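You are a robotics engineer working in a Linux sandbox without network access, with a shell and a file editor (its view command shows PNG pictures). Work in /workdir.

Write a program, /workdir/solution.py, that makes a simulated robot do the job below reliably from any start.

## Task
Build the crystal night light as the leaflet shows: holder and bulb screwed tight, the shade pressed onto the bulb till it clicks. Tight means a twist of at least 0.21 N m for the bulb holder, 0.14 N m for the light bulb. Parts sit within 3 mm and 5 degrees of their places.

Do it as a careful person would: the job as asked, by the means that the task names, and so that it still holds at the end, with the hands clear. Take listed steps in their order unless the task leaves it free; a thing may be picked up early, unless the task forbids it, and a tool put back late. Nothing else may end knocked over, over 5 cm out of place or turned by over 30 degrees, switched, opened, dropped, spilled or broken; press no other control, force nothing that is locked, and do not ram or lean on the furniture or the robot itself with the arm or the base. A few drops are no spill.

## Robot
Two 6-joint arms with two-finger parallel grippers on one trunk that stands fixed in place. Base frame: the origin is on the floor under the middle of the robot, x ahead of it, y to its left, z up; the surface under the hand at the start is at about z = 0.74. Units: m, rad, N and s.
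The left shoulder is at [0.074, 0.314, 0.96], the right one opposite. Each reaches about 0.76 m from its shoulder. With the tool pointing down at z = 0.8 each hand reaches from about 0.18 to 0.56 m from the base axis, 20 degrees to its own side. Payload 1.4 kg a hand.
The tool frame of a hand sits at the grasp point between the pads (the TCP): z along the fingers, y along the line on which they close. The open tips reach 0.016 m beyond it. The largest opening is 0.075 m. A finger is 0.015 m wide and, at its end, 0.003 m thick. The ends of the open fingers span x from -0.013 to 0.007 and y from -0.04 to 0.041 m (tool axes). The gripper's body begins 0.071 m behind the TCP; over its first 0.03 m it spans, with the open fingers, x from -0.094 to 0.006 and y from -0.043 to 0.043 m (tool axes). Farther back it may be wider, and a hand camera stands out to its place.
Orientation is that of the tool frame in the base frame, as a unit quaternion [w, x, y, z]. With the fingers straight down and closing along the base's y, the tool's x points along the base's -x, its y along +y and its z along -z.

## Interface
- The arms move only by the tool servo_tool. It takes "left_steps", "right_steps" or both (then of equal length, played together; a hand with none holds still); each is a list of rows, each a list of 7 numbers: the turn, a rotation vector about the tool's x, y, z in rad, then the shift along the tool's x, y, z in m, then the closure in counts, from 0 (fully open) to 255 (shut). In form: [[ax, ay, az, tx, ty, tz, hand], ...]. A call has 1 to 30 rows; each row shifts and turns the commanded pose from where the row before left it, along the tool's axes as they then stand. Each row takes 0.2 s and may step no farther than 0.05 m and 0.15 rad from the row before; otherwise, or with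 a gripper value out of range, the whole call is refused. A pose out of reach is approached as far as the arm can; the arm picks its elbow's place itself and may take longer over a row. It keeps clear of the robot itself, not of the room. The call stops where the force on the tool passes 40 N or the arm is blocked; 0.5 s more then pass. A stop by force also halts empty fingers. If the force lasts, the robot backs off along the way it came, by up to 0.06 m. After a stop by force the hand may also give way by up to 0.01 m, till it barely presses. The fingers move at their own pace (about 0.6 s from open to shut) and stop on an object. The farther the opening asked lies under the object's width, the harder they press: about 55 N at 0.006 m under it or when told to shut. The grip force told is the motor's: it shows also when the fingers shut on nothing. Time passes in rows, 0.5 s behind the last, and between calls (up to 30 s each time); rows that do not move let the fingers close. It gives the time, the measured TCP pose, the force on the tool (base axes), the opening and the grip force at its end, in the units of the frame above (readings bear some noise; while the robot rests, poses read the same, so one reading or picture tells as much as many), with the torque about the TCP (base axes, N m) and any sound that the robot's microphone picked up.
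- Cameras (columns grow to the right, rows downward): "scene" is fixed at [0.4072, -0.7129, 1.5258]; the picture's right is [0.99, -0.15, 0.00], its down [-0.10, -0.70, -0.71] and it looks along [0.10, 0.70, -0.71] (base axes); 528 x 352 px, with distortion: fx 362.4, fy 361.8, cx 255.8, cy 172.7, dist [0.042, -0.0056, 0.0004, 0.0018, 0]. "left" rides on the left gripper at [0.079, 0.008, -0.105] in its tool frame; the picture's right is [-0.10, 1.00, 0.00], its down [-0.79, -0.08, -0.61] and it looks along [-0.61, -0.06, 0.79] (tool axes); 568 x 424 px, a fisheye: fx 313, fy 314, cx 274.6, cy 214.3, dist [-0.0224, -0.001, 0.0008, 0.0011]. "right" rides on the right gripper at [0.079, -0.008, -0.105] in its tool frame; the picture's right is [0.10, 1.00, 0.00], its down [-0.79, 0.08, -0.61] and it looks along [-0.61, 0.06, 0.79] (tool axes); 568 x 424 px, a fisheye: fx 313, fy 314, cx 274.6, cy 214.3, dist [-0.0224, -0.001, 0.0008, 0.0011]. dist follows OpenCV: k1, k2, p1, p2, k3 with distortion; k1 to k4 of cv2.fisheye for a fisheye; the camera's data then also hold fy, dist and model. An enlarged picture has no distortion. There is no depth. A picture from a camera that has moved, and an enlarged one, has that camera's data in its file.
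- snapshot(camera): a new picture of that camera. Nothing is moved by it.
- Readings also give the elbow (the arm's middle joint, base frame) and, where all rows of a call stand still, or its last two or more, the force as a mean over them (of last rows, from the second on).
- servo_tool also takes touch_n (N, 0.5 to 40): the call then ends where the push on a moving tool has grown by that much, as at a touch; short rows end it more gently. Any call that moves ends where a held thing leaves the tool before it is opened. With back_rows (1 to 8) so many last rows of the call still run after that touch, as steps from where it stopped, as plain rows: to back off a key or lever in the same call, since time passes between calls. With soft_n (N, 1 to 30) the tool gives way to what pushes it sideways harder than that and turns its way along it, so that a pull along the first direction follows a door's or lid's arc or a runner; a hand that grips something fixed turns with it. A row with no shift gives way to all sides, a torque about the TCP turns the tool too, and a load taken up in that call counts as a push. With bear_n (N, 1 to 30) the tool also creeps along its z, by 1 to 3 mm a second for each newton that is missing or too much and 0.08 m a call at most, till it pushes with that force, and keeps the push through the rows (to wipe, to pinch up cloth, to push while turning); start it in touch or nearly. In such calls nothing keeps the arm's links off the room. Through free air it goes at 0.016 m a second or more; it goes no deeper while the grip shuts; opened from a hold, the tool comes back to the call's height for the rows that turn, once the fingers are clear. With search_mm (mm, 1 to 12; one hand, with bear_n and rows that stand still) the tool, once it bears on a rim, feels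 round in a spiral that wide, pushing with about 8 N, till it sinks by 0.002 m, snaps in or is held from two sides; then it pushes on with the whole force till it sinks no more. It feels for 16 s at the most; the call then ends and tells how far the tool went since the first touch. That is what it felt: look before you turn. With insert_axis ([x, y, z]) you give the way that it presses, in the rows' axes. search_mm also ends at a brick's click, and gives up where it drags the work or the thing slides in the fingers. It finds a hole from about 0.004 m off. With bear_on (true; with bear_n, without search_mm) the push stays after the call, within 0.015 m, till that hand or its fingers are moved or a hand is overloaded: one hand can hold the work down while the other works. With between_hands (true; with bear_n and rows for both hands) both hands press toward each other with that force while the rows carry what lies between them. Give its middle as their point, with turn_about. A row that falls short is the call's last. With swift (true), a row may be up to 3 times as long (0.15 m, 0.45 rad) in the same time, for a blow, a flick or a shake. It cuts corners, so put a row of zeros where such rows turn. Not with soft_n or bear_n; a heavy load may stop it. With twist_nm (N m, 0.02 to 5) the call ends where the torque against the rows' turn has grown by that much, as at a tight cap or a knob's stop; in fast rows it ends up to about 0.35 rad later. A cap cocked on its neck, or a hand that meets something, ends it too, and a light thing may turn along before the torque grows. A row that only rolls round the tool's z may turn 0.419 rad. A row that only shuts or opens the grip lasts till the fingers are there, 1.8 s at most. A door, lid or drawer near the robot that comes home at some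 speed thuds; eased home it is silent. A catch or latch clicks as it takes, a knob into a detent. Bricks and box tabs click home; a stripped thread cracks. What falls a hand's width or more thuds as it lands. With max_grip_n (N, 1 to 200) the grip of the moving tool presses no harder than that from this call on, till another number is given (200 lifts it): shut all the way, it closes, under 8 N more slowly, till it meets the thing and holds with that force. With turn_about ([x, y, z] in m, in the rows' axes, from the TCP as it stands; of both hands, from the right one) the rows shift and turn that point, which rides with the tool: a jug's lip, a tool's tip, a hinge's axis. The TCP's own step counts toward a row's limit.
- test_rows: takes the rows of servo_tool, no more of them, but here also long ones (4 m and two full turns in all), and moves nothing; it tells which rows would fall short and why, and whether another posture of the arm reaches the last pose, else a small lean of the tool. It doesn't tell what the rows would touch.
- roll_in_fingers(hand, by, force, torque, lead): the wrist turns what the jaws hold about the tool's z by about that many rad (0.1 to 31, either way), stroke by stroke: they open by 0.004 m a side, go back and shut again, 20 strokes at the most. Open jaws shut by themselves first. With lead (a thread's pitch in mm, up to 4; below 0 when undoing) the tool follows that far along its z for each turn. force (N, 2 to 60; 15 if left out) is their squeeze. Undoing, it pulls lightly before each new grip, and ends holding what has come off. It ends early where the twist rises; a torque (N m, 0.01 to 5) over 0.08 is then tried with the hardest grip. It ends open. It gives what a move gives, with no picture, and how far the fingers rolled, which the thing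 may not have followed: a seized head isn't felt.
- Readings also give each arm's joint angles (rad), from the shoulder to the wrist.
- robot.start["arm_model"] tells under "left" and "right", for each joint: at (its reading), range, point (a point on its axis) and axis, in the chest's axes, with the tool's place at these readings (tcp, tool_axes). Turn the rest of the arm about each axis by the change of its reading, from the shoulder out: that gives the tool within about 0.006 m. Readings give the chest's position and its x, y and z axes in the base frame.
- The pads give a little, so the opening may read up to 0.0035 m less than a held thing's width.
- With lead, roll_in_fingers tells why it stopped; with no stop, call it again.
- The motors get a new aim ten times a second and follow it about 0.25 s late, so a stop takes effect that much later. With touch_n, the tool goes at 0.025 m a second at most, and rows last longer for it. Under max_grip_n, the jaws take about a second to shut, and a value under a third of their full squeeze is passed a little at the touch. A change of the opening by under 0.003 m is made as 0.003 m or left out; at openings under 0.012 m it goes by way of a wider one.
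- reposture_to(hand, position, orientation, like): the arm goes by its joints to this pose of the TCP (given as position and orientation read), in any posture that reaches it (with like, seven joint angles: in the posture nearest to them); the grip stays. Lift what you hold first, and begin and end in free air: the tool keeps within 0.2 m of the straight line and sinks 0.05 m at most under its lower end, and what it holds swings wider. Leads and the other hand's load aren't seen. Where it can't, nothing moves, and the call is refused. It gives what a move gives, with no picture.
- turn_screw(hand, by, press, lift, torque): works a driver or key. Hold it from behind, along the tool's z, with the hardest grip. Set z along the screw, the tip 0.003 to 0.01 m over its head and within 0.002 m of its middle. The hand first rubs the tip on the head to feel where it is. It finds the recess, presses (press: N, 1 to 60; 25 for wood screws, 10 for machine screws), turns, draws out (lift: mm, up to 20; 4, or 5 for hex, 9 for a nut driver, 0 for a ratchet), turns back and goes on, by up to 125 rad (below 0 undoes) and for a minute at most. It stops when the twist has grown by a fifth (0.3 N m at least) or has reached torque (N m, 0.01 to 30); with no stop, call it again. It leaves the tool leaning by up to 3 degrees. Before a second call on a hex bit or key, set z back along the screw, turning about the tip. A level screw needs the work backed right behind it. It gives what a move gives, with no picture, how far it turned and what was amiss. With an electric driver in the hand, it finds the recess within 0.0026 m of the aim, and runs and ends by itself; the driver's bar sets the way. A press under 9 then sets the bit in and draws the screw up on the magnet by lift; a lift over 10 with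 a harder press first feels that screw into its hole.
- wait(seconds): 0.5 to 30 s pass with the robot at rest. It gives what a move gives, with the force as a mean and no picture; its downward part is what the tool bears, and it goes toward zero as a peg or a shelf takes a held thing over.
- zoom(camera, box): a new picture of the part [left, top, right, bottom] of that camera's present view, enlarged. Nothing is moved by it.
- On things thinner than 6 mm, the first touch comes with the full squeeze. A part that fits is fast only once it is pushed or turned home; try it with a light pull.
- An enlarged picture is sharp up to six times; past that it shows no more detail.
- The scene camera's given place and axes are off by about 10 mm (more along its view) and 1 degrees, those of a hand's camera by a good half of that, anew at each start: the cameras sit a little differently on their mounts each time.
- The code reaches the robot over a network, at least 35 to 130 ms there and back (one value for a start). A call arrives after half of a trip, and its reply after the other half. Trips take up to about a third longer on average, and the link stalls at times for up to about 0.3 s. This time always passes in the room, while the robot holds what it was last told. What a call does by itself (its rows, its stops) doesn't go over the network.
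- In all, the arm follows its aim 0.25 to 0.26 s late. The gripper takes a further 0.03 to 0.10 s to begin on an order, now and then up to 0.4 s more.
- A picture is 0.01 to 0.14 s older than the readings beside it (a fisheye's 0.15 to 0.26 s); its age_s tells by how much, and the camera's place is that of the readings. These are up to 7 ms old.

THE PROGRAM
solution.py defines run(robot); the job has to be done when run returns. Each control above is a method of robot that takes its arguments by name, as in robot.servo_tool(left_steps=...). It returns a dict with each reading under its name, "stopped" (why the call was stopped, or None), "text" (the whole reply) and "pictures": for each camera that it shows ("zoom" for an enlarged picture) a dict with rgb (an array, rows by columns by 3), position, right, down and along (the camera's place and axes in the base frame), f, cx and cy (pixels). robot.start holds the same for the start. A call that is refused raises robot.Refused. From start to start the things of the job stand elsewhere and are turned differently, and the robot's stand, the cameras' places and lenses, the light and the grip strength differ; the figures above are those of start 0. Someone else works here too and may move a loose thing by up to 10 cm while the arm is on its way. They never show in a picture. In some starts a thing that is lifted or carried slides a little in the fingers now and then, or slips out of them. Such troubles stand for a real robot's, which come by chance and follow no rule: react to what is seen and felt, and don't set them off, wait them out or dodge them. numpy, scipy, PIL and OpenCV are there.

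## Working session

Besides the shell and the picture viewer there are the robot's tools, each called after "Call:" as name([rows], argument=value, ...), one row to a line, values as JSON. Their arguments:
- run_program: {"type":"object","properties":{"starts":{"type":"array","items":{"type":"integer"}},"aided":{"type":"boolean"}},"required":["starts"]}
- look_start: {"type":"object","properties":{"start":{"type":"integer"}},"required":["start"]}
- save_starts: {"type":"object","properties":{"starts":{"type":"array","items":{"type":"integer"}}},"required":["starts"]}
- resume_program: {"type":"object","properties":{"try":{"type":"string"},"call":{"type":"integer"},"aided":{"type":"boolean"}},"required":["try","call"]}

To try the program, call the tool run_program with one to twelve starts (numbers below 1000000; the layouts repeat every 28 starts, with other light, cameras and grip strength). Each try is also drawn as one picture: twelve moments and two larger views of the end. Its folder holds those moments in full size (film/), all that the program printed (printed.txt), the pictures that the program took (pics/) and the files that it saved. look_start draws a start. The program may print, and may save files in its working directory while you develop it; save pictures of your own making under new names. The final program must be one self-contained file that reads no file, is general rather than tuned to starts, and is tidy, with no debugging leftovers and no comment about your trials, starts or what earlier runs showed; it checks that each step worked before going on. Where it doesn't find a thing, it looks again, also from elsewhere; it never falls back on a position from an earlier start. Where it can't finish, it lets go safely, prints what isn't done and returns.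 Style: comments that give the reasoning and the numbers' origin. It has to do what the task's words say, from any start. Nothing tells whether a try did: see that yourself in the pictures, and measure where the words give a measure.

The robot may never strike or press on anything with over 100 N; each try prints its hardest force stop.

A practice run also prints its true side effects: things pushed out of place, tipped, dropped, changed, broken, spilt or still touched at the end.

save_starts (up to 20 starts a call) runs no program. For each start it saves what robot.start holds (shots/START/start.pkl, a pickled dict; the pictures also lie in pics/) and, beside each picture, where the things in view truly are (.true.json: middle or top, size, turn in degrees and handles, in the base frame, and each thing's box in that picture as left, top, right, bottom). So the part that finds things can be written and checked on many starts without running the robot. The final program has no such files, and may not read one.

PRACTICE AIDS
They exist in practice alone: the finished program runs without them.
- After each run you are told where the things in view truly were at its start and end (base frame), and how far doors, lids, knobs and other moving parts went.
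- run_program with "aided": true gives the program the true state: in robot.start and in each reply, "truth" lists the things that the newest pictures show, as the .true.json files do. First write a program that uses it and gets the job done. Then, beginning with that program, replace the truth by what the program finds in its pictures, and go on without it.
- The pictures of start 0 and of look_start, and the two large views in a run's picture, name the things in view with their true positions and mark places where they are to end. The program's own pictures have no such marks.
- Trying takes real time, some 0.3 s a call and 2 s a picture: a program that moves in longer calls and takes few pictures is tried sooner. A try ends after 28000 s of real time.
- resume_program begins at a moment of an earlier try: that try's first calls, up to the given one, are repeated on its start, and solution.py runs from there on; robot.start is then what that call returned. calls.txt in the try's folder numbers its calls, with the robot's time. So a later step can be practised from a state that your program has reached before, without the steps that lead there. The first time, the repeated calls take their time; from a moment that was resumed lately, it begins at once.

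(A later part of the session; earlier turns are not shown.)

```bash
cd /workdir && cat src/i_build.py src/j_screw.py
```

```text
# ----------------------------------------------------------------------------------------------
# Placing the foot and stacking the parts on its rod
# ----------------------------------------------------------------------------------------------
def pivot_needed(hold, depth):
    """How far the hand has to lean over so that a rod that deep through the part misses the gripper."""
    for by in np.arange(0, 60, 1) * DEG:
        rod = hold.centre + np.linspace(0, depth, 30)[:, None] * pivoted(hold, by).axis
        if np.min(np.linalg.norm(rod[:, None] - BODY[:, :3], axis=2) - BODY[:, 3]) > 0.015:
            return by
    return by


class Builder(Hands):
    def leeway(self, spots):
        """The room that the foot would have at those places: to the boards and the table's edge, and to the parts."""
        edges = [b.outside(spots) for b in self.room.boards] + [spots[..., 0] - self.room.front]
        parts = [np.linalg.norm(flat(spots - t.centre), axis=-1) - (s.radius if s is SHADE else s.reach)
                 for s, t in self.room.things.items() if s not in self.lamp]
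        return np.min(edges, 0) - FOOT.radius, np.min(parts + [1 + 0 * edges[0]], 0) - FOOT.radius

    def site_cost(self, spots):
        """How badly a place suits the lamp, about 1 for each centimetre.

        From the arms' kinematics: the shade can be pressed with 25 N up to 0.42 m from a first joint,
        the right hand turns far enough up to 0.5 m, and the left gets over the rod up to 0.55 m.
        """
        left, right = self.left.span(spots), self.right.span(spots)
        edges, parts = self.leeway(spots)
        return (100 * (over_by(np.minimum(left, right), 0.42) + over_by(right, 0.5) + over_by(left, 0.55)
                       + over_by(0.34, np.minimum(left, right)) + over_by(0.3, spots[..., 0]) + over_by(0.015, edges))
                + 40 * (over_by(right, 0.42) + over_by(left, 0.5) + over_by(0.04, parts)) + 300 * over_by(0.0, edges))

    def plan_drag(self, site):
        """An arm, a hold on the rod and a heading with which the foot can be drawn to that site."""
        foot, plans = self.room.things[FOOT], []
        top = HEIGHTS[self.lamp[-1]] + self.lamp[-1].top if self.lamp[1:] else 0
        stops = np.linspace(foot.centre, site, 6)
        # Held higher than 0.1 m, the foot would tip before it slides.
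        for arm, height, lean, aside in product((self.right, self.left), (0.07, 0.085, 0.1), (64, 70), range(-60, 61, 15)):
            hold, yaw = hold_at(foot, lean * DEG, height, SEATS[0]), arm.heading(stops[3]) + aside * DEG
            p, rot = upright(hold, stops, yaw)
            q = arm.cal.joints(np.r_[[p[0] - 0.05 * unit(flat(rot[:, 2])) + 0.02 * UP], p, [p[-1] - 0.04 * unit(flat(rot[:, 2]))]], rot)
            if height > top + 0.02 and joint_room(q).min() > 0.12:
                gap = arm.clearance(q, 0.05, self.lamp).min()
                if gap > 0.01:
                    cost = 30 * height + 150 * over_by(0.025, gap) + 3 * over_by(0.4, joint_room(q).min()) + abs(aside) / 100
                    plans.append((cost, arm, hold, yaw))
        return min(plans, key=lambda plan: plan[0])[1:] if plans else None

    def plan_site(self):
        """A better site that the foot can be drawn to in a straight line, and how; None if there is none."""
        here = self.room.things[FOOT].centre
        x, y = np.meshgrid(np.arange(0.26, 0.52, 0.01), np.arange(-0.24, 0.24, 0.01))
        sites = np.c_[x.ravel(), y.ravel(), [here[2]] * x.size]
        edges, parts = self.leeway(np.linspace(here, sites, 16))
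        clear = (edges.min(0) >= min(0.006, edges[0, 0] - 0.001)) & (parts.min(0) >= min(0.012, parts[0, 0] - 0.001))
        cost = np.where(clear, self.site_cost(sites) + 4 * np.linalg.norm(sites - here, axis=1), np.inf)
        for n in np.argsort(cost)[:40:3]:
            if cost[n] < self.site_cost(here) - 1.5:
                plan = self.plan_drag(sites[n])
                if plan:
                    return (sites[n],) + plan
        return None

    def view_lamp(self, arm):
        """Finds the foot anew from near."""
        foot = self.room.things[FOOT]
        if next(self.close_looks(arm, foot, FROM_ABOVE[3:]), None):
            self.measure(arm, foot, 0.02, 0.45)

    def place_foot(self):
        """Draws the foot by its rod to where both arms can work on the lamp, unless it stands there."""
        for _ in range(3):
            if not self.knows(FOOT):
                self.locate(FOOT)
            plan = self.plan_site()
            if not plan:
                return
            site, arm, hold, yaw = plan
            foot, height = hold.thing, (SEATS[0] - hold.centre) @ hold.axis
            self.say("=== drag", arm.side, foot.centre * 1000, site * 1000, height, lean_of(hold.axis) / DEG, self.site_cost(foot.centre), self.site_cost(site))
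            arm.other.park()
            self.view_lamp(arm)
            p, rot = upright(hold, foot.centre, yaw)
            back = -unit(flat(rot[:, 2]))
            arm.closure = closure_for(0.05)
            arm.travel(arm.reach(p + 0.05 * back + 0.02 * UP, rot), rest=2)
            view = self.close_up(arm, SHAFT, foot.centre + (height + 0.01) * UP, 0.015)
            fit = self.match(view, SHAFT, foot.centre + (height + 0.01) * UP, [UP], 0.012, 0.02)
            self.show(view, [fit], "shaft", (fit.centre - foot.centre) * 1000)
            if fit.score < 0.6:
                raise Lost(FOOT)
            arm.line(*upright(hold, foot.centre, yaw), 0.015)
            arm.grip(0, 40)
            self.say("  rod gripped", arm.opening)
            if abs(arm.opening - 0.009) > 0.0035:
                raise Lost(FOOT)
            # The soft arm trails by a centimetre or two under the foot's friction, so it aims that far ahead.
            ahead = np.zeros(3)
            for stop in list(np.linspace(foot.centre, site, 2 + int(norm(site - foot.centre) / 0.04))[1:]) + [site]:
                arm.line(*upright(hold, stop + ahead, yaw), 0.01)
                p, rot = arm.pose()
                self.shift_lamp(p + rot @ SEATS[0])
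                ahead += np.clip(0.8 * flat(stop - foot.centre), -0.015, 0.015)
                self.say("  dragged", (p + rot @ SEATS[0] - stop - height * UP) * 1000, ahead * 1000)
                self.truth(FOOT)
            arm.relax()
            arm.grip(0.05)
            arm.back_off(0.04 * back + 0.01 * UP)
            self.view_lamp(arm)
            self.truth(FOOT)

    def way_down(self, hold):
        """The cost of taking a part down the rod in that hold, the best heading for it, and how far
        over its seat it must be let go so that the hand stays clear of what lies around."""
        arm, shape, foot = self.left, hold.thing.shape, self.room.things[FOOT].centre
        if abs(lean_of(hold.axis) - np.mean(GRIPS[shape].leans)) > np.ptp(GRIPS[shape].leans) / 2 + 0.1:
            return np.inf, 0, 0
        late = pivoted(hold, pivot_needed(hold, ROD_TOP - HEIGHTS[shape]))
        gaps, best = np.array([0.002, 0.012, 0.022, 0.035, 0.06]), (np.inf, 0, 0)
        for yaw in arm.heading(foot) + np.arange(-70, 71, 10) * DEG:
            top = arm.cal.joints(*upright(hold, foot + (ROD_TOP + 0.025 - shape.bottom) * UP, yaw))
            p, rot = upright(late, foot + HEIGHTS[shape] * UP, yaw)
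            p = p + gaps[:, None] * UP
            q = arm.cal.joints(np.array([p, p - (shape.radius + 0.022) * unit(flat(rot[:, 2])) + 0.012 * UP]), rot)
            room = min(joint_room(top), joint_room(q).min())
            if room > 0.06:
                clear = arm.clearance(q, GRIPS[shape].opening, self.lamp + [shape], load=False).min(0)
                cost = np.where(clear > 0.005, 40 * gaps + 50 * over_by(0.02, clear), np.inf)
                cost += 4 * over_by(0.35, room) + 0.5 * abs(yaw - arm.heading(foot)) + abs(lean_of(hold.axis) - 42 * DEG)
                best = min(best, (cost.min(), yaw, gaps[cost.argmin()]))
        return best

    def thread(self):
        """Slips the part in the left hand over the rod and guides it down to its seat."""
        arm, hold = self.left, self.left.held
        shape = hold.thing.shape
        cost, yaw, gap = self.way_down(hold)
        self.say("way", cost, (yaw - arm.heading(self.room.things[FOOT].centre)) / DEG, gap)
        if not np.isfinite(cost):
            raise Trouble("the %s sits badly in the fingers" % shape.name)
        tip = np.r_[self.room.things[FOOT].centre[:2], TABLE + ROD_TOP]

        def over(height):
            """The pose that holds the part's lower end at that height over the rod's tip."""
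            return upright(hold, tip + (height - shape.bottom) * UP, yaw)

        arm.travel(arm.reach(*over(0.025)), rest=2)
        self.check_hold(arm)
        tip = self.find_rod(arm, tip, 0.014)
        arm.line(*over(0.014), 0.012)
        arm.settle(*over(0.012), hold.centre, 0.0015, 0.003)
        self.check_hold(arm, 0.003)
        tip = self.find_rod(arm, tip, 0.003)
        for height in (0.005, -0.004):
            n = arm.nudges
            self.say("  step", height, arm.settle(*over(height), hold.centre + shape.bottom * hold.axis, 0.0008, 0.002, 0.04, 8 if height > 0 else 4), arm.nudges - n, (arm.pose()[0] + arm.pose()[1] @ (hold.centre + shape.bottom * hold.axis) - tip - height * UP) * 1000)
        arm.line(*over(-0.015), 0.008)
        self.say("  down", (arm.pose()[0] - over(-0.015)[0]) * 1000)
        self.truth(shape, FOOT)
        # A part that has missed the tip holds the hand back, or gives way in the fingers.
        if arm.pose()[0][2] - over(-0.015)[0][2] > 0.008 or self.check_hold(arm, 0.003) > 0.005:
            arm.line(*over(0.025), 0.012)
            raise Trouble("the %s has not gone onto the rod" % shape.name)
        seat = HEIGHTS[shape] + gap - ROD_TOP + shape.bottom
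        try:
            by = pivot_needed(hold, ROD_TOP - HEIGHTS[shape])
            if by:
                # With a light grip the hand can lean over, while the rod keeps the part upright.
                height = max(seat, shape.bottom - 0.05)
                arm.line(*over(height), 0.008)
                arm.grip(0, 6)
                hold.axis = pivoted(hold, by).axis
                arm.line(*over(height), 0.02, hold.centre, swing_step=0.05)
                self.say("  pivot", by / DEG, (arm.pose()[0] - over(height)[0]) * 1000, arm.opening)
            arm.line(*over(seat), 0.012)
            self.say("  seat", (arm.pose()[0] - over(seat)[0]) * 1000, arm.opening)
        finally:
            arm.held = None
            hold.thing.centre, hold.thing.axis, hold.thing.score = tip + (HEIGHTS[shape] - ROD_TOP) * UP, UP, 0
            arm.grip(GRIPS[shape].opening)
            arm.back_off(0.012 * UP - (shape.radius + 0.022) * unit(flat(arm.pose()[1][:, 2])))
        self.truth(shape, FOOT)
        if not self.seen_on_lamp(arm, shape):
            raise Lost(shape)

    def seen_on_lamp(self, arm, shape, raised=0.0):
        """Tells whether a part that was last at the lamp sits on it, about raised (m) over its final
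        height.  If so, it counts as part of the lamp from now on."""
        foot, thing = self.room.things[FOOT].centre, self.room.things.get(shape)
        if not thing or norm(flat(thing.centre - foot)) > 0.03:
            return False
        place = np.r_[foot[:2], TABLE + HEIGHTS[shape] + raised]
        for _ in chain([None] * bool(arm.sees(place)), self.close_looks(arm, Thing(shape, place, UP), FROM_THE_SIDE)):
            view = self.close_up(arm, shape, place, 0.012)
            fit = self.match(view, shape, place, [UP], 0.012, 0.03)
            self.show(view, [fit], "on lamp", (fit.centre - place) * 1000)
            # So far over the table the calibration leaves heights unsure by up to a centimetre.
            if fit.score > 0.5 and fit.shown > 0.35 and abs(fit.centre[2] - place[2]) < 0.01:
                self.room.things[shape] = Thing(shape, fit.centre, UP)
                self.lamp.append(shape)
                self.shift_lamp(fit.centre)
                return True
        return False

    def stack(self, shape):
        """Puts the next part on the rod."""
        if not self.knows(FOOT):
            self.locate(FOOT)
        if self.knows(shape) or not self.seen_on_lamp(self.left, shape):
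            if not self.left.held:
                self.place_foot()
            self.fetch(self.left, shape, lambda hold: self.way_down(hold)[0])
            self.right.park()
            self.thread()


# ----------------------------------------------------------------------------------------------
# Screwing in the holder and the bulb
# ----------------------------------------------------------------------------------------------
class Thread:
    """A part that screws on: what it goes onto, how far over its final place it stands when only
    set on (m), its pitch (m), and the grip (N) and the twist (N m) that tighten it."""

    def __init__(self, onto, travel, pitch, force, twist):
        self.onto, self.travel, self.pitch, self.force, self.twist = onto, travel, pitch, force, twist


# The twists are the task's 0.21 and 0.14 N m with a margin for the joints' friction, which may
# make up 0.15 N m of the reading.  The pads pass on about 0.4 times the grip times the width.
THREADS = {HOLDER: Thread(SLEEVE, 0.006, 0.0015, 60, 0.42), BULB: Thread(HOLDER, 0.008, 0.003, 30, 0.32)}
DISH_RIM = -0.0046  # its height over the dish's middle


class Screwer(Builder):
    def __init__(self, robot):
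        super().__init__(robot)
        self.steadying = False

    def steady(self):
        """The left hand takes hold of the dish's rim, since the whole lamp spins at 0.13 N m."""
        arm, dish, seat, options = self.left, self.room.things[DISH], np.array([-0.003, 0, 0.008]), []
        for lean, aside in product((80, 84), range(-55, -14, 5)):
            hold = hold_at(dish, lean * DEG, DISH_RIM, seat)
            yaw = arm.heading(dish.centre) + aside * DEG
            p, rot = upright(hold, dish.centre, yaw)
            back = -unit(flat(rot[:, 2]))
            q = arm.cal.joints(p + np.outer([0, 0.03, 0.055], back), rot)
            if joint_room(q).min() > 0.05:
                # The flatter it lies and the farther round to the left, the more room the right hand has to turn.
                cost = (100 * over_by(0.025, arm.clearance(q, WIDEST, self.lamp).min()) + 3 * over_by(0.25, joint_room(q).min())
                        + 3 * over_by(0.5, q[:, 4].min()) + (aside + 55) / 60 + (84 - lean) / 5)
                options.append((cost, hold, yaw, back))
        if not options:
            raise Trouble("the left hand can't reach the dish")
        _, hold, yaw, back = min(options, key=lambda option: option[0])
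        arm.closure = closure_for(WIDEST)
        arm.travel(arm.reach(*upright(hold, dish.centre + 0.055 * back, yaw)), rest=2)
        self.steadying = True
        for away, doubt in ((0.03, 0.014), (0.012, 0.004)):
            self.measure(arm, dish, doubt, 0.4)
            arm.line(*upright(hold, dish.centre + away * back, yaw), 0.012)
            arm.settle(*upright(hold, dish.centre + away * back, yaw), seat, 0.0015, 0.003, 0.04, 4)
        arm.line(*upright(hold, dish.centre, yaw), 0.008)
        self.say("steady", arm.settle(*upright(hold, dish.centre, yaw), seat, 0.0012, 0.002, 0.04, 4), (yaw - arm.heading(dish.centre)) / DEG)
        arm.grip(0, 25)
        self.say("steadied", arm.opening)
        self.truth(DISH, FOOT)
        if abs(arm.opening - 2 * DISH.radius + 0.001) > 0.004:
            raise Trouble("the dish is not squarely between the fingers")

    def release_lamp(self):
        if self.steadying:
            arm, self.steadying = self.left, False
            arm.relax()
            arm.grip(WIDEST)
            arm.back_off(-0.05 * unit(flat(arm.pose()[1][:, 2])), 0.015)

    def sweep(self, hold, centre):
        """The headings between which the right hand can turn a part there, from the left to the right."""
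        arm, shape = self.right, hold.thing.shape
        yaws = arm.heading(centre) + np.arange(-65, 66, 5) * DEG
        p, rot = (np.array(a) for a in zip(*[upright(hold, centre, yaw) for yaw in yaws]))
        q = arm.cal.joints(p, rot)
        # With its fifth joint nearly straight the wrist has to whip round, and the hand strays.
        ok = (joint_room(q) > 0.07) & (np.abs(q[:, 4] - np.pi / 2) < 1.1)
        ok[ok] = arm.clearance(q[ok], GRIPS[shape].width + 0.018, self.lamp + [shape], load=False) > 0.003
        runs = np.split(np.arange(len(yaws)), np.flatnonzero(~ok))
        run = max((r[ok[r]] for r in runs), key=len)
        return (yaws[run[-1]], yaws[run[0]]) if len(run) else (0, 0)

    def first_turn(self, hold):
        """The cost of setting a part on its thread in that hold, and the headings for its first turn."""
        shape = hold.thing.shape
        place = np.r_[self.room.things[FOOT].centre[:2], TABLE + HEIGHTS[shape] + THREADS[shape].travel]
        (first, last), (high, low) = (self.sweep(hold, place + h * UP) for h in (0, 0.024))
        first = min(first, high, self.right.heading(place) + 35 * DEG)
        last = max(last, first - 70 * DEG)
        if first - last < 30 * DEG or first < low or not 15 * DEG < lean_of(hold.axis) < 108 * DEG:
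            return np.inf, 0, 0
        return 2 * (70 * DEG - first + last) + 0.7 * abs(lean_of(hold.axis) - 55 * DEG), first, last

    def set_on(self):
        """Sets the part in the right hand onto its thread and gives it a first turn."""
        arm, hold = self.right, self.right.held
        shape = hold.thing.shape
        thread, below = THREADS[shape], self.room.things[THREADS[shape].onto]
        rise = HEIGHTS[shape] + thread.travel - HEIGHTS[thread.onto]
        cost, first, last = self.first_turn(hold)
        self.say("set_on", lean_of(hold.axis) / DEG, first / DEG, last / DEG)
        if not np.isfinite(cost):
            raise Trouble("the %s sits badly in the fingers" % shape.name)

        def over(height, yaw=first):
            return upright(hold, below.centre + (rise + height) * UP, yaw)

        def settle(height, level):
            return arm.settle(*over(height), hold.centre + shape.bottom * hold.axis, level, 0.002, 0.02, 6)

        arm.travel(arm.reach(*over(0.024)), rest=2)
        for height, doubt, level in ((0.018, 0.014, 0.0015), (0.012, 0.003, 0.0008)):
            self.check_hold(arm, 0.004)
            self.measure(arm, below, doubt, 0.4)
            arm.line(*over(height), 0.012)
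            self.say("  step", settle(height, level))
        self.say("  step", settle(0.004, 0.0008))
        arm.line(*over(-0.004), 0.004, rest=2)
        self.say("  on", (arm.pose()[0] - over(0)[0]) * 1000)
        self.truth(shape, FOOT)
        # The thread begins 7 mm below the rim; a part that stands on the rim holds the hand back.
        if arm.pose()[0][2] - over(0)[0][2] > 0.004 or self.check_hold(arm, 0.003) > 0.004:
            arm.line(*over(0.024), 0.012)
            raise Trouble("the %s has not gone onto its thread" % shape.name)
        try:
            arm.line(*over(-0.003, last), 0.03, hold.centre, swing_step=0.1)
            self.say("  turned", (arm.pose()[0] - over(0, last)[0]) * 1000)
        finally:
            hold.thing.score = 0
            if arm.held:
                self.let_go(arm)
                arm.back_off(0.03 * UP)
        self.truth(shape, FOOT)
        if not self.seen_on_lamp(arm, shape, thread.travel):
            raise Lost(shape)

    def screw(self, thing):
        """Turns a part that sits on its thread, stroke by stroke, till it is home and tight."""
        arm, shape, grip, thread = self.right, thing.shape, GRIPS[thing.shape], THREADS[thing.shape]
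        below, options = self.room.things[thread.onto], []
        for lean in np.arange(25, 66, 5) * DEG:
            hold = hold_at(thing, lean, grip.place, np.array([0, 0, 0.007]))
            first, last = self.sweep(hold, thing.centre)
            above = arm.cal.joints(*upright(hold, thing.centre + 0.035 * UP, (first + last) / 2))
            if first - last > 35 * DEG and joint_room(above) > 0.05:
                options.append((first - last - 0.5 * lean, first, last, hold))
        if not options:
            raise Trouble("the right hand can't reach the %s" % shape.name)
        _, first, last, hold = max(options, key=lambda option: option[0])
        middle, opening = (first + last) / 2, closure_for(grip.width + 0.018)
        self.say("screw", lean_of(hold.axis) / DEG, (first - last) / DEG)

        def swing_to(yaw, height=0.0, rest=1):
            arm.closure = opening
            arm.line(*upright(hold, thing.centre + height * UP, yaw), 0.04, hold.centre, pause=1, rest=rest)

        def stroke(start, end, force, pace, **stop):
            """Swings back with open fingers, grips and turns; gives how far it came, if a twist stopped it."""
            swing_to(start)
            arm.closure = 255  # shut in the same call, so that the twist counts from the empty hand's
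            sink = thread.pitch * (start - end) / (2 * np.pi) + 0.001
            through = arm.line(*upright(hold, thing.centre - sink * UP, end), 0.04, hold.centre, swing_step=pace,
                               pause=1, rest=0, max_grip_n=force, may_stop=bool(stop), **stop)
            rot = arm.pose()[1]
            turned = start - np.arctan2(-rot[1, 0], -rot[0, 0])
            self.say("  stroke", through, stop, turned / DEG, (arm.pose()[0] + rot @ hold.centre - thing.centre) * 1000, arm.opening, arm.reply["right_torque"][2], rotvec(arm.cal.tool(arm.command)[1] @ rot.T)[2], arm.reply["left_torque"][2], arm.reply.get("heard"))
            self.truth(shape, FOOT)
            if arm.opening < grip.width - 0.006:
                raise Lost(FOOT)
            return turned if "torque" in (arm.reply["stopped"] or "") else None

        def gap():
            """Looks at the part and the one below it; gives how far it still has to go down."""
            swing_to(middle, rest=2)
            self.measure(arm, below, 0.005, 0.3)
            self.measure(arm, thing, 0.005, 0.45)
            self.say("  gap", (thing.centre[2] - below.centre[2] - HEIGHTS[shape] + HEIGHTS[thread.onto]) * 1000)
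            return thing.centre[2] - below.centre[2] - HEIGHTS[shape] + HEIGHTS[thread.onto]

        arm.closure = opening
        arm.travel(arm.reach(*upright(hold, thing.centre + 0.03 * UP, middle)), rest=2)
        self.measure(arm, thing, 0.012, 0.45)
        try:
            # Quick strokes run it down, with a grip so light that the pads slip once it is home.  The camera
            # tells the gap within a millimetre, so the strokes go on till that no longer shrinks.
            advance, left, idle = thread.pitch * (first - last) / (2 * np.pi), gap(), 0
            while left > 0.4 * advance and idle < 2:
                strokes = int(np.clip(left / advance + 0.5, 1, 5))
                for _ in range(strokes):
                    stroke(first, last, grip.force, 0.14)
                before, left = left, gap()
                idle += before - left < 0.5 * strokes * advance
            if left > 0.003:
                raise Trouble("the %s doesn't go down its thread" % shape.name)
            # Slow, hard strokes tighten it.  Once it is tight, a stroke only winds up the soft wrist,
            # by less than 20 degrees; two such in a row rule out a stop by the joints' friction.
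            firm, reach = 0, min(0.45, (first - last) / 2)
            for _ in range(16):
                turned = stroke(middle + reach, middle - reach, thread.force, 0.04, twist_nm=thread.twist)
                firm = firm + 1 if turned is not None and turned < 20 * DEG else 0
                if firm == 2:
                    return
            raise Trouble("the %s doesn't get tight" % shape.name)
        finally:
            arm.relax()
            arm.grip(grip.width + 0.018)
            arm.back_off(0.03 * UP, 0.015)

    def screw_in(self, shape):
        """Puts the holder or the bulb on and screws it tight."""
        if not self.knows(FOOT):
            self.locate(FOOT)
        if shape not in self.lamp and (self.knows(shape) or not self.seen_on_lamp(self.right, shape, THREADS[shape].travel)):
            self.left.park()
            self.fetch(self.right, shape, lambda hold: self.first_turn(hold)[0])
            self.left.park()
            self.set_on()
        self.right.park()
        self.steady()
        self.screw(self.room.things[shape])
        self.release_lamp()
```

```bash
cd /workdir && cat src/k_shade.py src/l_job.py src/x2.py
```

```text
# ----------------------------------------------------------------------------------------------
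# The shade
# ----------------------------------------------------------------------------------------------
def press_leads(q, side):
    """How far each joint's command has to lead it: to take up its friction, and for each newton downward."""
    each = jacobian(q, side).T @ [0, 0, -1, 0, 0, 0] / STIFFNESS
    return 0.8 * np.clip(each * STIFFNESS * 50, -1, 1) * friction_lag(q), each


def most_force(q, side):
    """How hard the arm can press down in that posture (N), short of its 40 N stop."""
    forces, (slack, each) = np.arange(1, 39), press_leads(q, side)
    lead = slack + forces[:, None] * each
    return int(np.sum((np.abs(lead).max(1) < MOST_LEAD) & (joint_room(q + lead) > 0.015)))


class Shader(Screwer):
    def way_to_press(self, arm, hold, lift):
        """The cost of pressing the shade on in that hold, from that far over its place, and the best heading."""
        place, best = np.r_[self.room.things[FOOT].centre[:2], TABLE + HEIGHTS[SHADE]], (np.inf, 0)
        for aside in np.arange(-50, 51, 10) * DEG:
            p, rot = upright(hold, place, arm.heading(place) + aside)
            q = arm.cal.joints(np.array([p, p + lift * UP]), rot)
            if joint_room(q).min() > 0.06 and lean_of(hold.axis) < 80 * DEG:
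                cost = (38 - most_force(q[0], arm.side)) / 8 + 3 * over_by(0.15, joint_room(q).min()) + 0.3 * abs(aside)
                best = min(best, (cost, arm.heading(place) + aside))
        return best

    def stand_by(self, arm):
        """Takes a camera to where it sees the holder and the shade over it, from the side and 0.29 m away."""
        place = np.r_[self.room.things[FOOT].centre[:2], 1.02]
        arm.closure = closure_for(WIDEST)
        for aside in np.array([-20, 0, -40, 20]) * DEG * MIRROR[arm.side][1]:
            yaw = arm.heading(place) + aside
            if self.visit(arm, place - 0.17 * leaning(np.pi / 2, yaw), attitude(yaw, 78 * DEG)):
                return self.find_candle(arm, 0.016)
        raise Trouble("the lamp can't be seen from the side")

    def find_candle(self, arm, doubt):
        """The holder's place, from the outline of sleeve, holder and bulb together."""
        holder = self.room.things[HOLDER]
        view = self.close_up(arm, CANDLE, holder.centre + 0.01 * UP, doubt)
        fit = self.match(view, CANDLE, holder.centre, [UP], doubt, 0.03)
        self.show(view, [fit], "candle", (fit.centre - holder.centre) * 1000)
        if fit.score < 0.45:
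            raise Lost(FOOT)
        holder.centre = fit.centre
        self.shift_lamp(fit.centre)
        return fit.centre

    def shade_offset(self, arm, offset, axis, doubt):
        """How far the shade is from its place on the lamp as that camera sees it, and its axis, given a guess at both."""
        place = self.find_candle(arm, 0.004) + (HEIGHTS[SHADE] - HEIGHTS[HOLDER]) * UP
        view = arm.zoom(place + offset, SHADE.size + doubt)
        fit = self.match(view, SHADE, place + offset, [axis], doubt)
        self.show(view, [fit], "shade", (fit.centre - place) * 1000, fit.axis[:2] / DEG)
        self.truth(SHADE, BULB)
        if fit.score < 0.45:
            raise Trouble("the shade is not seen over the lamp")
        return fit.centre - place, fit.axis

    def clicked(self):
        return any(word in self.right.heard for word in ("snap", "click"))

    def press(self, arm, hold):
        """Presses straight down with the gripped shade, harder and harder, till it clicks."""
        arm.grip(0, 60)
        (p0, rot0), jac = arm.pose(), jacobian(arm.q, arm.side)
        rot0 = swing(rot0 @ hold.axis, UP) @ rot0
        (slack, each), most = press_leads(arm.q, arm.side), most_force(arm.q, arm.side)
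        base = arm.q + slack
        for force in [2, 4] + list(np.linspace(4, most, 2 + most // 3)[1:]):
            if self.clicked():
                break
            # The springs aren't known exactly, so whatever the hand strays is taken off the next command.
            p, rot = arm.pose()
            base = base + 0.7 * np.linalg.solve(jac, np.r_[flat(p0 - p), rotvec(rot0 @ rot.T)])
            going = arm.send(list(np.linspace(arm.command, base + force * each, 4)[1:]), rest=2, may_stop=True)
            self.say("  press", force, going, (arm.pose()[0] - p0) * 1000, rotvec(rot0 @ arm.pose()[1].T) / DEG, arm.reply[arm.side + "_contact_force"], self.right.heard)
            if not going or norm(arm.pose()[0] - p0) > 0.015:
                break
        self.truth(SHADE, BULB)
        arm.relax()

    def lift_off(self, arm):
        arm.held = None
        arm.grip(GRIPS[SHADE].opening + 0.006)
        arm.back_off(0.025 * UP, 0.012)

    def lower_shade(self):
        """Lowers the shade in the right hand onto the bulb, guided by the left camera, and presses it on."""
        arm, hold = self.right, self.right.held
        cost, yaw = self.way_to_press(arm, hold, 0.072)
        if not np.isfinite(cost):
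            raise Trouble("the shade sits badly in the fingers")
        place = self.stand_by(self.left) + (HEIGHTS[SHADE] - HEIGHTS[HOLDER]) * UP

        def over(height):
            return upright(hold, place + height * UP, yaw)

        arm.travel(arm.reach(*over(0.072)), rest=2)  # its rim clears the bulb from 0.056 m up
        for height, doubt in ((0.066, 0.016), (0.034, 0.006), (0.012, 0.004)):
            arm.line(*over(height), 0.012)
            arm.settle(*over(height), hold.centre, 0.0012, 0.003, 0.015, 5)
            self.check_hold(arm)
            p, rot = arm.pose()
            centre = p + rot @ hold.centre
            place = centre - self.shade_offset(self.left, centre - place, rot @ hold.axis, doubt)[0]
        # The clip meets the bulb 2 to 4 mm over its place; from then on the hand stays behind.
        for height in np.arange(0.008, -0.005, -0.002):
            arm.settle(*over(height), hold.centre, 0.001, 0.0012, 0.015, 4)
            self.say("  lower", height, (arm.pose()[0] - over(height)[0]) * 1000)
            if arm.pose()[0][2] - over(height)[0][2] > 0.003:
                break
        self.truth(SHADE, BULB)
        try:
            self.press(arm, hold)
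        finally:
            hold.thing.centre, hold.thing.axis, hold.thing.score = place, UP, 0
            self.lift_off(arm)

    def press_again(self):
        """Takes the shade on the lamp by its finial anew, with the arm and the posture that press hardest."""
        shade, options = self.room.things[SHADE], []
        for arm, lean in product((self.right, self.left), range(20, 51, 3)):
            hold = hold_at(shade, lean * DEG, GRIPS[SHADE].place, SEATS[1])
            options.append((*self.way_to_press(arm, hold, 0.026), arm, hold))
        cost, yaw, arm, hold = min(options, key=lambda option: option[0])
        self.say("press again", arm.side, cost, lean_of(hold.axis) / DEG)
        if not np.isfinite(cost):
            raise Trouble("no hand reaches the top of the shade")
        arm.other.park()
        arm.closure = closure_for(GRIPS[SHADE].opening + 0.012)
        arm.travel(arm.reach(*upright(hold, shade.centre + 0.026 * UP, yaw)), rest=2)
        for height, doubt in ((0.012, 0.012), (0.0, 0.004)):
            self.measure(arm, shade, doubt, 0.45)
            arm.line(*upright(hold, shade.centre + height * UP, yaw), 0.008)
        arm.settle(*upright(hold, shade.centre, yaw), SEATS[1], 0.001, 0.002, 0.02, 5)
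        try:
            self.press(arm, hold)
        finally:
            self.lift_off(arm)
        arm.park()

    def fit_shade(self):
        """Puts the shade on the bulb and presses it till it clicks."""
        if not self.knows(FOOT):
            self.locate(FOOT)
        if SHADE in self.lamp:
            self.press_again()
        elif self.knows(SHADE) or not self.seen_on_lamp(self.left, SHADE):
            self.left.park()
            self.fetch(self.right, SHADE, lambda hold: self.way_to_press(self.right, hold, 0.072)[0])
            self.right.heard = ""
            self.lower_shade()
            if not self.seen_on_lamp(self.left, SHADE):
                raise Lost(SHADE)
        if not self.clicked():
            raise Trouble("the shade has not clicked")
        self.stand_by(self.left)
        offset, axis = self.shade_offset(self.left, np.zeros(3), UP, 0.008)
        sight = unit(self.room.things[SHADE].centre - self.left.cal.camera(self.left.q)[0])  # along it, sizes tell too little
        if norm(cross(offset, sight)) > 0.004 or angle(axis, UP) > 5 * DEG:
            raise Trouble("the shade is not square on the bulb")


# ----------------------------------------------------------------------------------------------
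# The whole job
# ----------------------------------------------------------------------------------------------
class Job(Shader):
    def recover(self, trouble):
        """After a step has gone wrong: a lost thing's place is given up, and the hands back off, empty ones opened."""
        if isinstance(trouble, Lost) and trouble.shape in self.room.things:
            self.room.things[trouble.shape].score = 0
        self.release_lamp()
        for arm in (self.left, self.right):
            if arm.clearance(arm.q) < 0.015:
                arm.relax()
                if not arm.held:
                    arm.grip(min(WIDEST, arm.opening + 0.02))
                arm.back_off(0.04 * UP if arm.held else 0.01 * UP - 0.025 * arm.pose()[1][:, 2], 0.012)

    def attempt(self, step, *arguments):
        """Runs a step till it has worked; gives None, or what went wrong in the end."""
        trouble = None
        for n in range(7):
            try:
                if trouble:
                    last, trouble = trouble, None
                    self.recover(last)
                    if n % 2 == 0 and not isinstance(last, Lost):  # it may be the hold that is at fault
                        self.empty_hands()
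                step(*arguments)
                return None
            except (Trouble, self.robot.Refused) as error:
                self.say("TROUBLE", error)
                trouble = error
        return trouble

    def empty_hands(self):
        for arm in (self.left, self.right):
            if arm.held:
                self.set_aside(arm)

    def clear_hands(self):
        self.recover(None)
        self.empty_hands()
        for arm in (self.left, self.right):
            arm.park()

    def build(self):
        steps = [("find the parts", self.map_table)]
        steps += [("put the %s on the rod" % shape.name, self.stack, shape) for shape in STACK]
        steps += [("screw the %s tight" % shape.name, self.screw_in, shape) for shape in THREADS]
        steps += [("press the shade on", self.fit_shade)]
        for n, (_, *step) in enumerate(steps):
            self.checkpoint(n)
            trouble = self.attempt(*step)
            if trouble:
                print("Stopped, because %s. Not done: %s." % (trouble, "; ".join(name for name, *_ in steps[n:])))
                break
        trouble = self.attempt(self.clear_hands)
        if trouble:
            print("The hands are not clear, because %s." % trouble)


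# ---- development harness ----
import pickle,time,traceback,io
np.set_printoptions(precision=1,suppress=True,linewidth=200)
F=open('log.txt','w');DATA=open('data.pkl','wb');MOVES=[];COUNT=[0,0]
SH={s.name:s for s in LOOKS}
def fmt(w): return '%.4g'%w if isinstance(w,(float,np.floating)) else str(w)
class Counted:
    def __init__(s,r): s.r=r;s.start=r.start;s.Refused=r.Refused;s.last=r.start;s.seen={};s.drop=None
    def __getattr__(s,k):
        f=getattr(s.r,k)
        def g(**a):
            COUNT[0]+=1
            if k=='servo_tool' and s.drop is not None:
                key=[x for x in a if x.endswith('_steps')][0];side=key[:-6];rows=a[key]
                if s.drop<len(rows):
                    n,s.drop=s.drop,None;w=closure_for(s.last[side+'_gripper_width']+.007)
                    r=f(**{key:rows[:n]+[x[:6]+[w] for x in (rows[n:]+[[0.0]*7]*2)[:2]]});print('  FORCED DROP at',r[side+'_position'],file=F,flush=True)
                    r=f(**{key:[[0.0]*6+[255]]});r=s.r.reposture_to(hand=side,position=list(r[side+'_position']),orientation=list(r[side+'_orientation']),like=list(r[side+'_joint angles']))
                    r['stopped']='the held thing left the tool';s.last=r;return r
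                s.drop-=len(rows)
            r=f(**a)
            if 'time' in r: s.last=r
            if r.get('truth'): s.seen=r['truth']
            return r
        return g
class P(pickle.Pickler):
    def persistent_id(s,o): return o.name if isinstance(o,Shape) else 'robot' if isinstance(o,Counted) else 'big' if isinstance(o,np.ndarray) and o.size>50000 else None
class Dev(Job):
    first=0
    def say(s,*w): print('%.0f'%s.robot.last['time'],*map(fmt,w),file=F,flush=True)
    def truth(s,*shapes):
        T=[t for t in s.robot.seen if SH.get(t['name']) in shapes]
        if T: s.say('   TRUTH',*['%s %s t%d y%d;'%(t['name'][-6:],np.round(np.array(t['centre'])*1000).astype(int),t['tilt'],t['yaw']) for t in T])
    def show(s,v,fits,*w,quiet=False):
        n=COUNT[1];COUNT[1]+=1;quiet or s.say('#%d'%n,*[f.shape.name[-6:]+' %.2f/%.2f'%(f.score,f.shown) for f in fits[:3]],*w)
        im=np.clip(v.rgb,0,255).astype(np.uint8).copy()
        pickle.dump((n,w[0] if w else '',cv2.imencode('.jpg',im,[1,97])[1],dict(f=v.f,c=v.c,k=v.k,eye=v.eye,axes=v.axes,q=v.q,tool=v.tool,opening=v.opening,screens=[(t.shape.name,t.centre,t.axis) for t in v.screens]),[(f.shape.name,f.centre,f.axis,f.score) for f in fits]),DATA);DATA.flush()
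        for f,col in zip(fits,[(255,0,0),(0,255,0),(0,255,255),(255,0,255)]*9):
            for p in v.lines(f.shape,f.centre,f.axis,7/v.scale(f.centre))[3]:
                if np.abs(p).max()<5000: cv2.circle(im,tuple(int(x) for x in np.round(p*16)),14,col,-1,cv2.LINE_AA,4)
        cv2.putText(im,'%d %s %s'%(n,w[0] if w else '',' '.join('%.2f'%f.score for f in fits[:3])),(5,24),0,.8,(255,255,0),2,cv2.LINE_AA)
        cv2.imwrite('d%03d.jpg'%n,im[...,::-1],[1,80])
    def peek(s,arm,tag,c=None,r=.06): s.show(arm.snapshot() if c is None else arm.zoom(c,r),[],tag)
    def checkpoint(s,n):
        s.say('##### STEP',n,'call',COUNT[0],'cpu %.0f'%time.process_time())
        try:
            with open('state%s.pkl'%n,'wb') as f: P(f).dump({k:v for k,v in s.__dict__.items()})
        except Exception as e: s.say('PICKLE',e)
    def attempt(s,step,*a):
        s.skip=getattr(s,'skip',0)-1
        return None if s.skip>=0 else super().attempt(step,*a)
    def restore(s,path,skip=0):
        robot=s.robot
        class U(pickle.Unpickler):
            def persistent_load(u,k): return robot if k=='robot' else SH.get(k)
            def find_class(u,m,k): return globals()[k] if k in globals() and 'numpy' not in m else super().find_class(m,k)
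        s.__dict__.update(U(open('/workdir/runs/'+path+'.pkl','rb')).load());s.skip=skip;r=robot.start
        for a in (s.left,s.right):
            k=a.side+'_';q=a.q;a.read(robot.reposture_to(hand=a.side,position=list(r[k+'position']),orientation=list(r[k+'orientation']),like=list(r[k+'joint angles'])));a.command=np.delete(r[k+'joint angles'],2);s.say('resync',(a.q-q)*1000)
_send=Arm.send
def send(s,commands,rest=1,**o):
    q0,c0=s.q,s.command
    try: ok=False;ok=_send(s,commands,rest,**o)
    finally:
        MOVES.append(dict(side=s.side,t=s.reply['time'],q0=q0,c0=c0,q=s.q,c=s.command,n=len(commands),rest=rest,ok=ok,held=s.held is not None,F=s.reply[s.side+'_contact_force'],T=s.reply[s.side+'_torque']))
        if not ok and 'twist' not in str(s.reply['stopped']): print('  STOP',s.reply['stopped'] or [k+':'+str(v)[:200] for k,v in s.reply.items() if 'reach' in k],file=F,flush=True)
        if s.reply.get('heard'): print('  HEARD',s.reply['heard'],file=F,flush=True)
    return ok
Arm.send=send
import sys as _sys,types as _types
def _register():
    _m=_types.ModuleType('devsol');_sys.modules['devsol']=_m
    for _k,_v in list(globals().items()):
        if isinstance(_v,type) and _v.__module__==__name__: _v.__module__='devsol';setattr(_m,_k,_v)
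def run(robot):
    _register()
    if 'left' not in robot.start.get('pictures',{}): robot.start['pictures']={k:robot.snapshot(camera=k)['pictures'][k] for k in ('left','right')}
    j=Dev(Counted(robot))
    try: experiment(j)
    except Exception: print(traceback.format_exc()[-1800:],file=F,flush=True);print('CRASH')
    j.say('END',[s.name[-6:] for s in j.lamp],'cpu %.0f'%time.process_time())
    pickle.dump(MOVES,open('moves.pkl','wb'))
```

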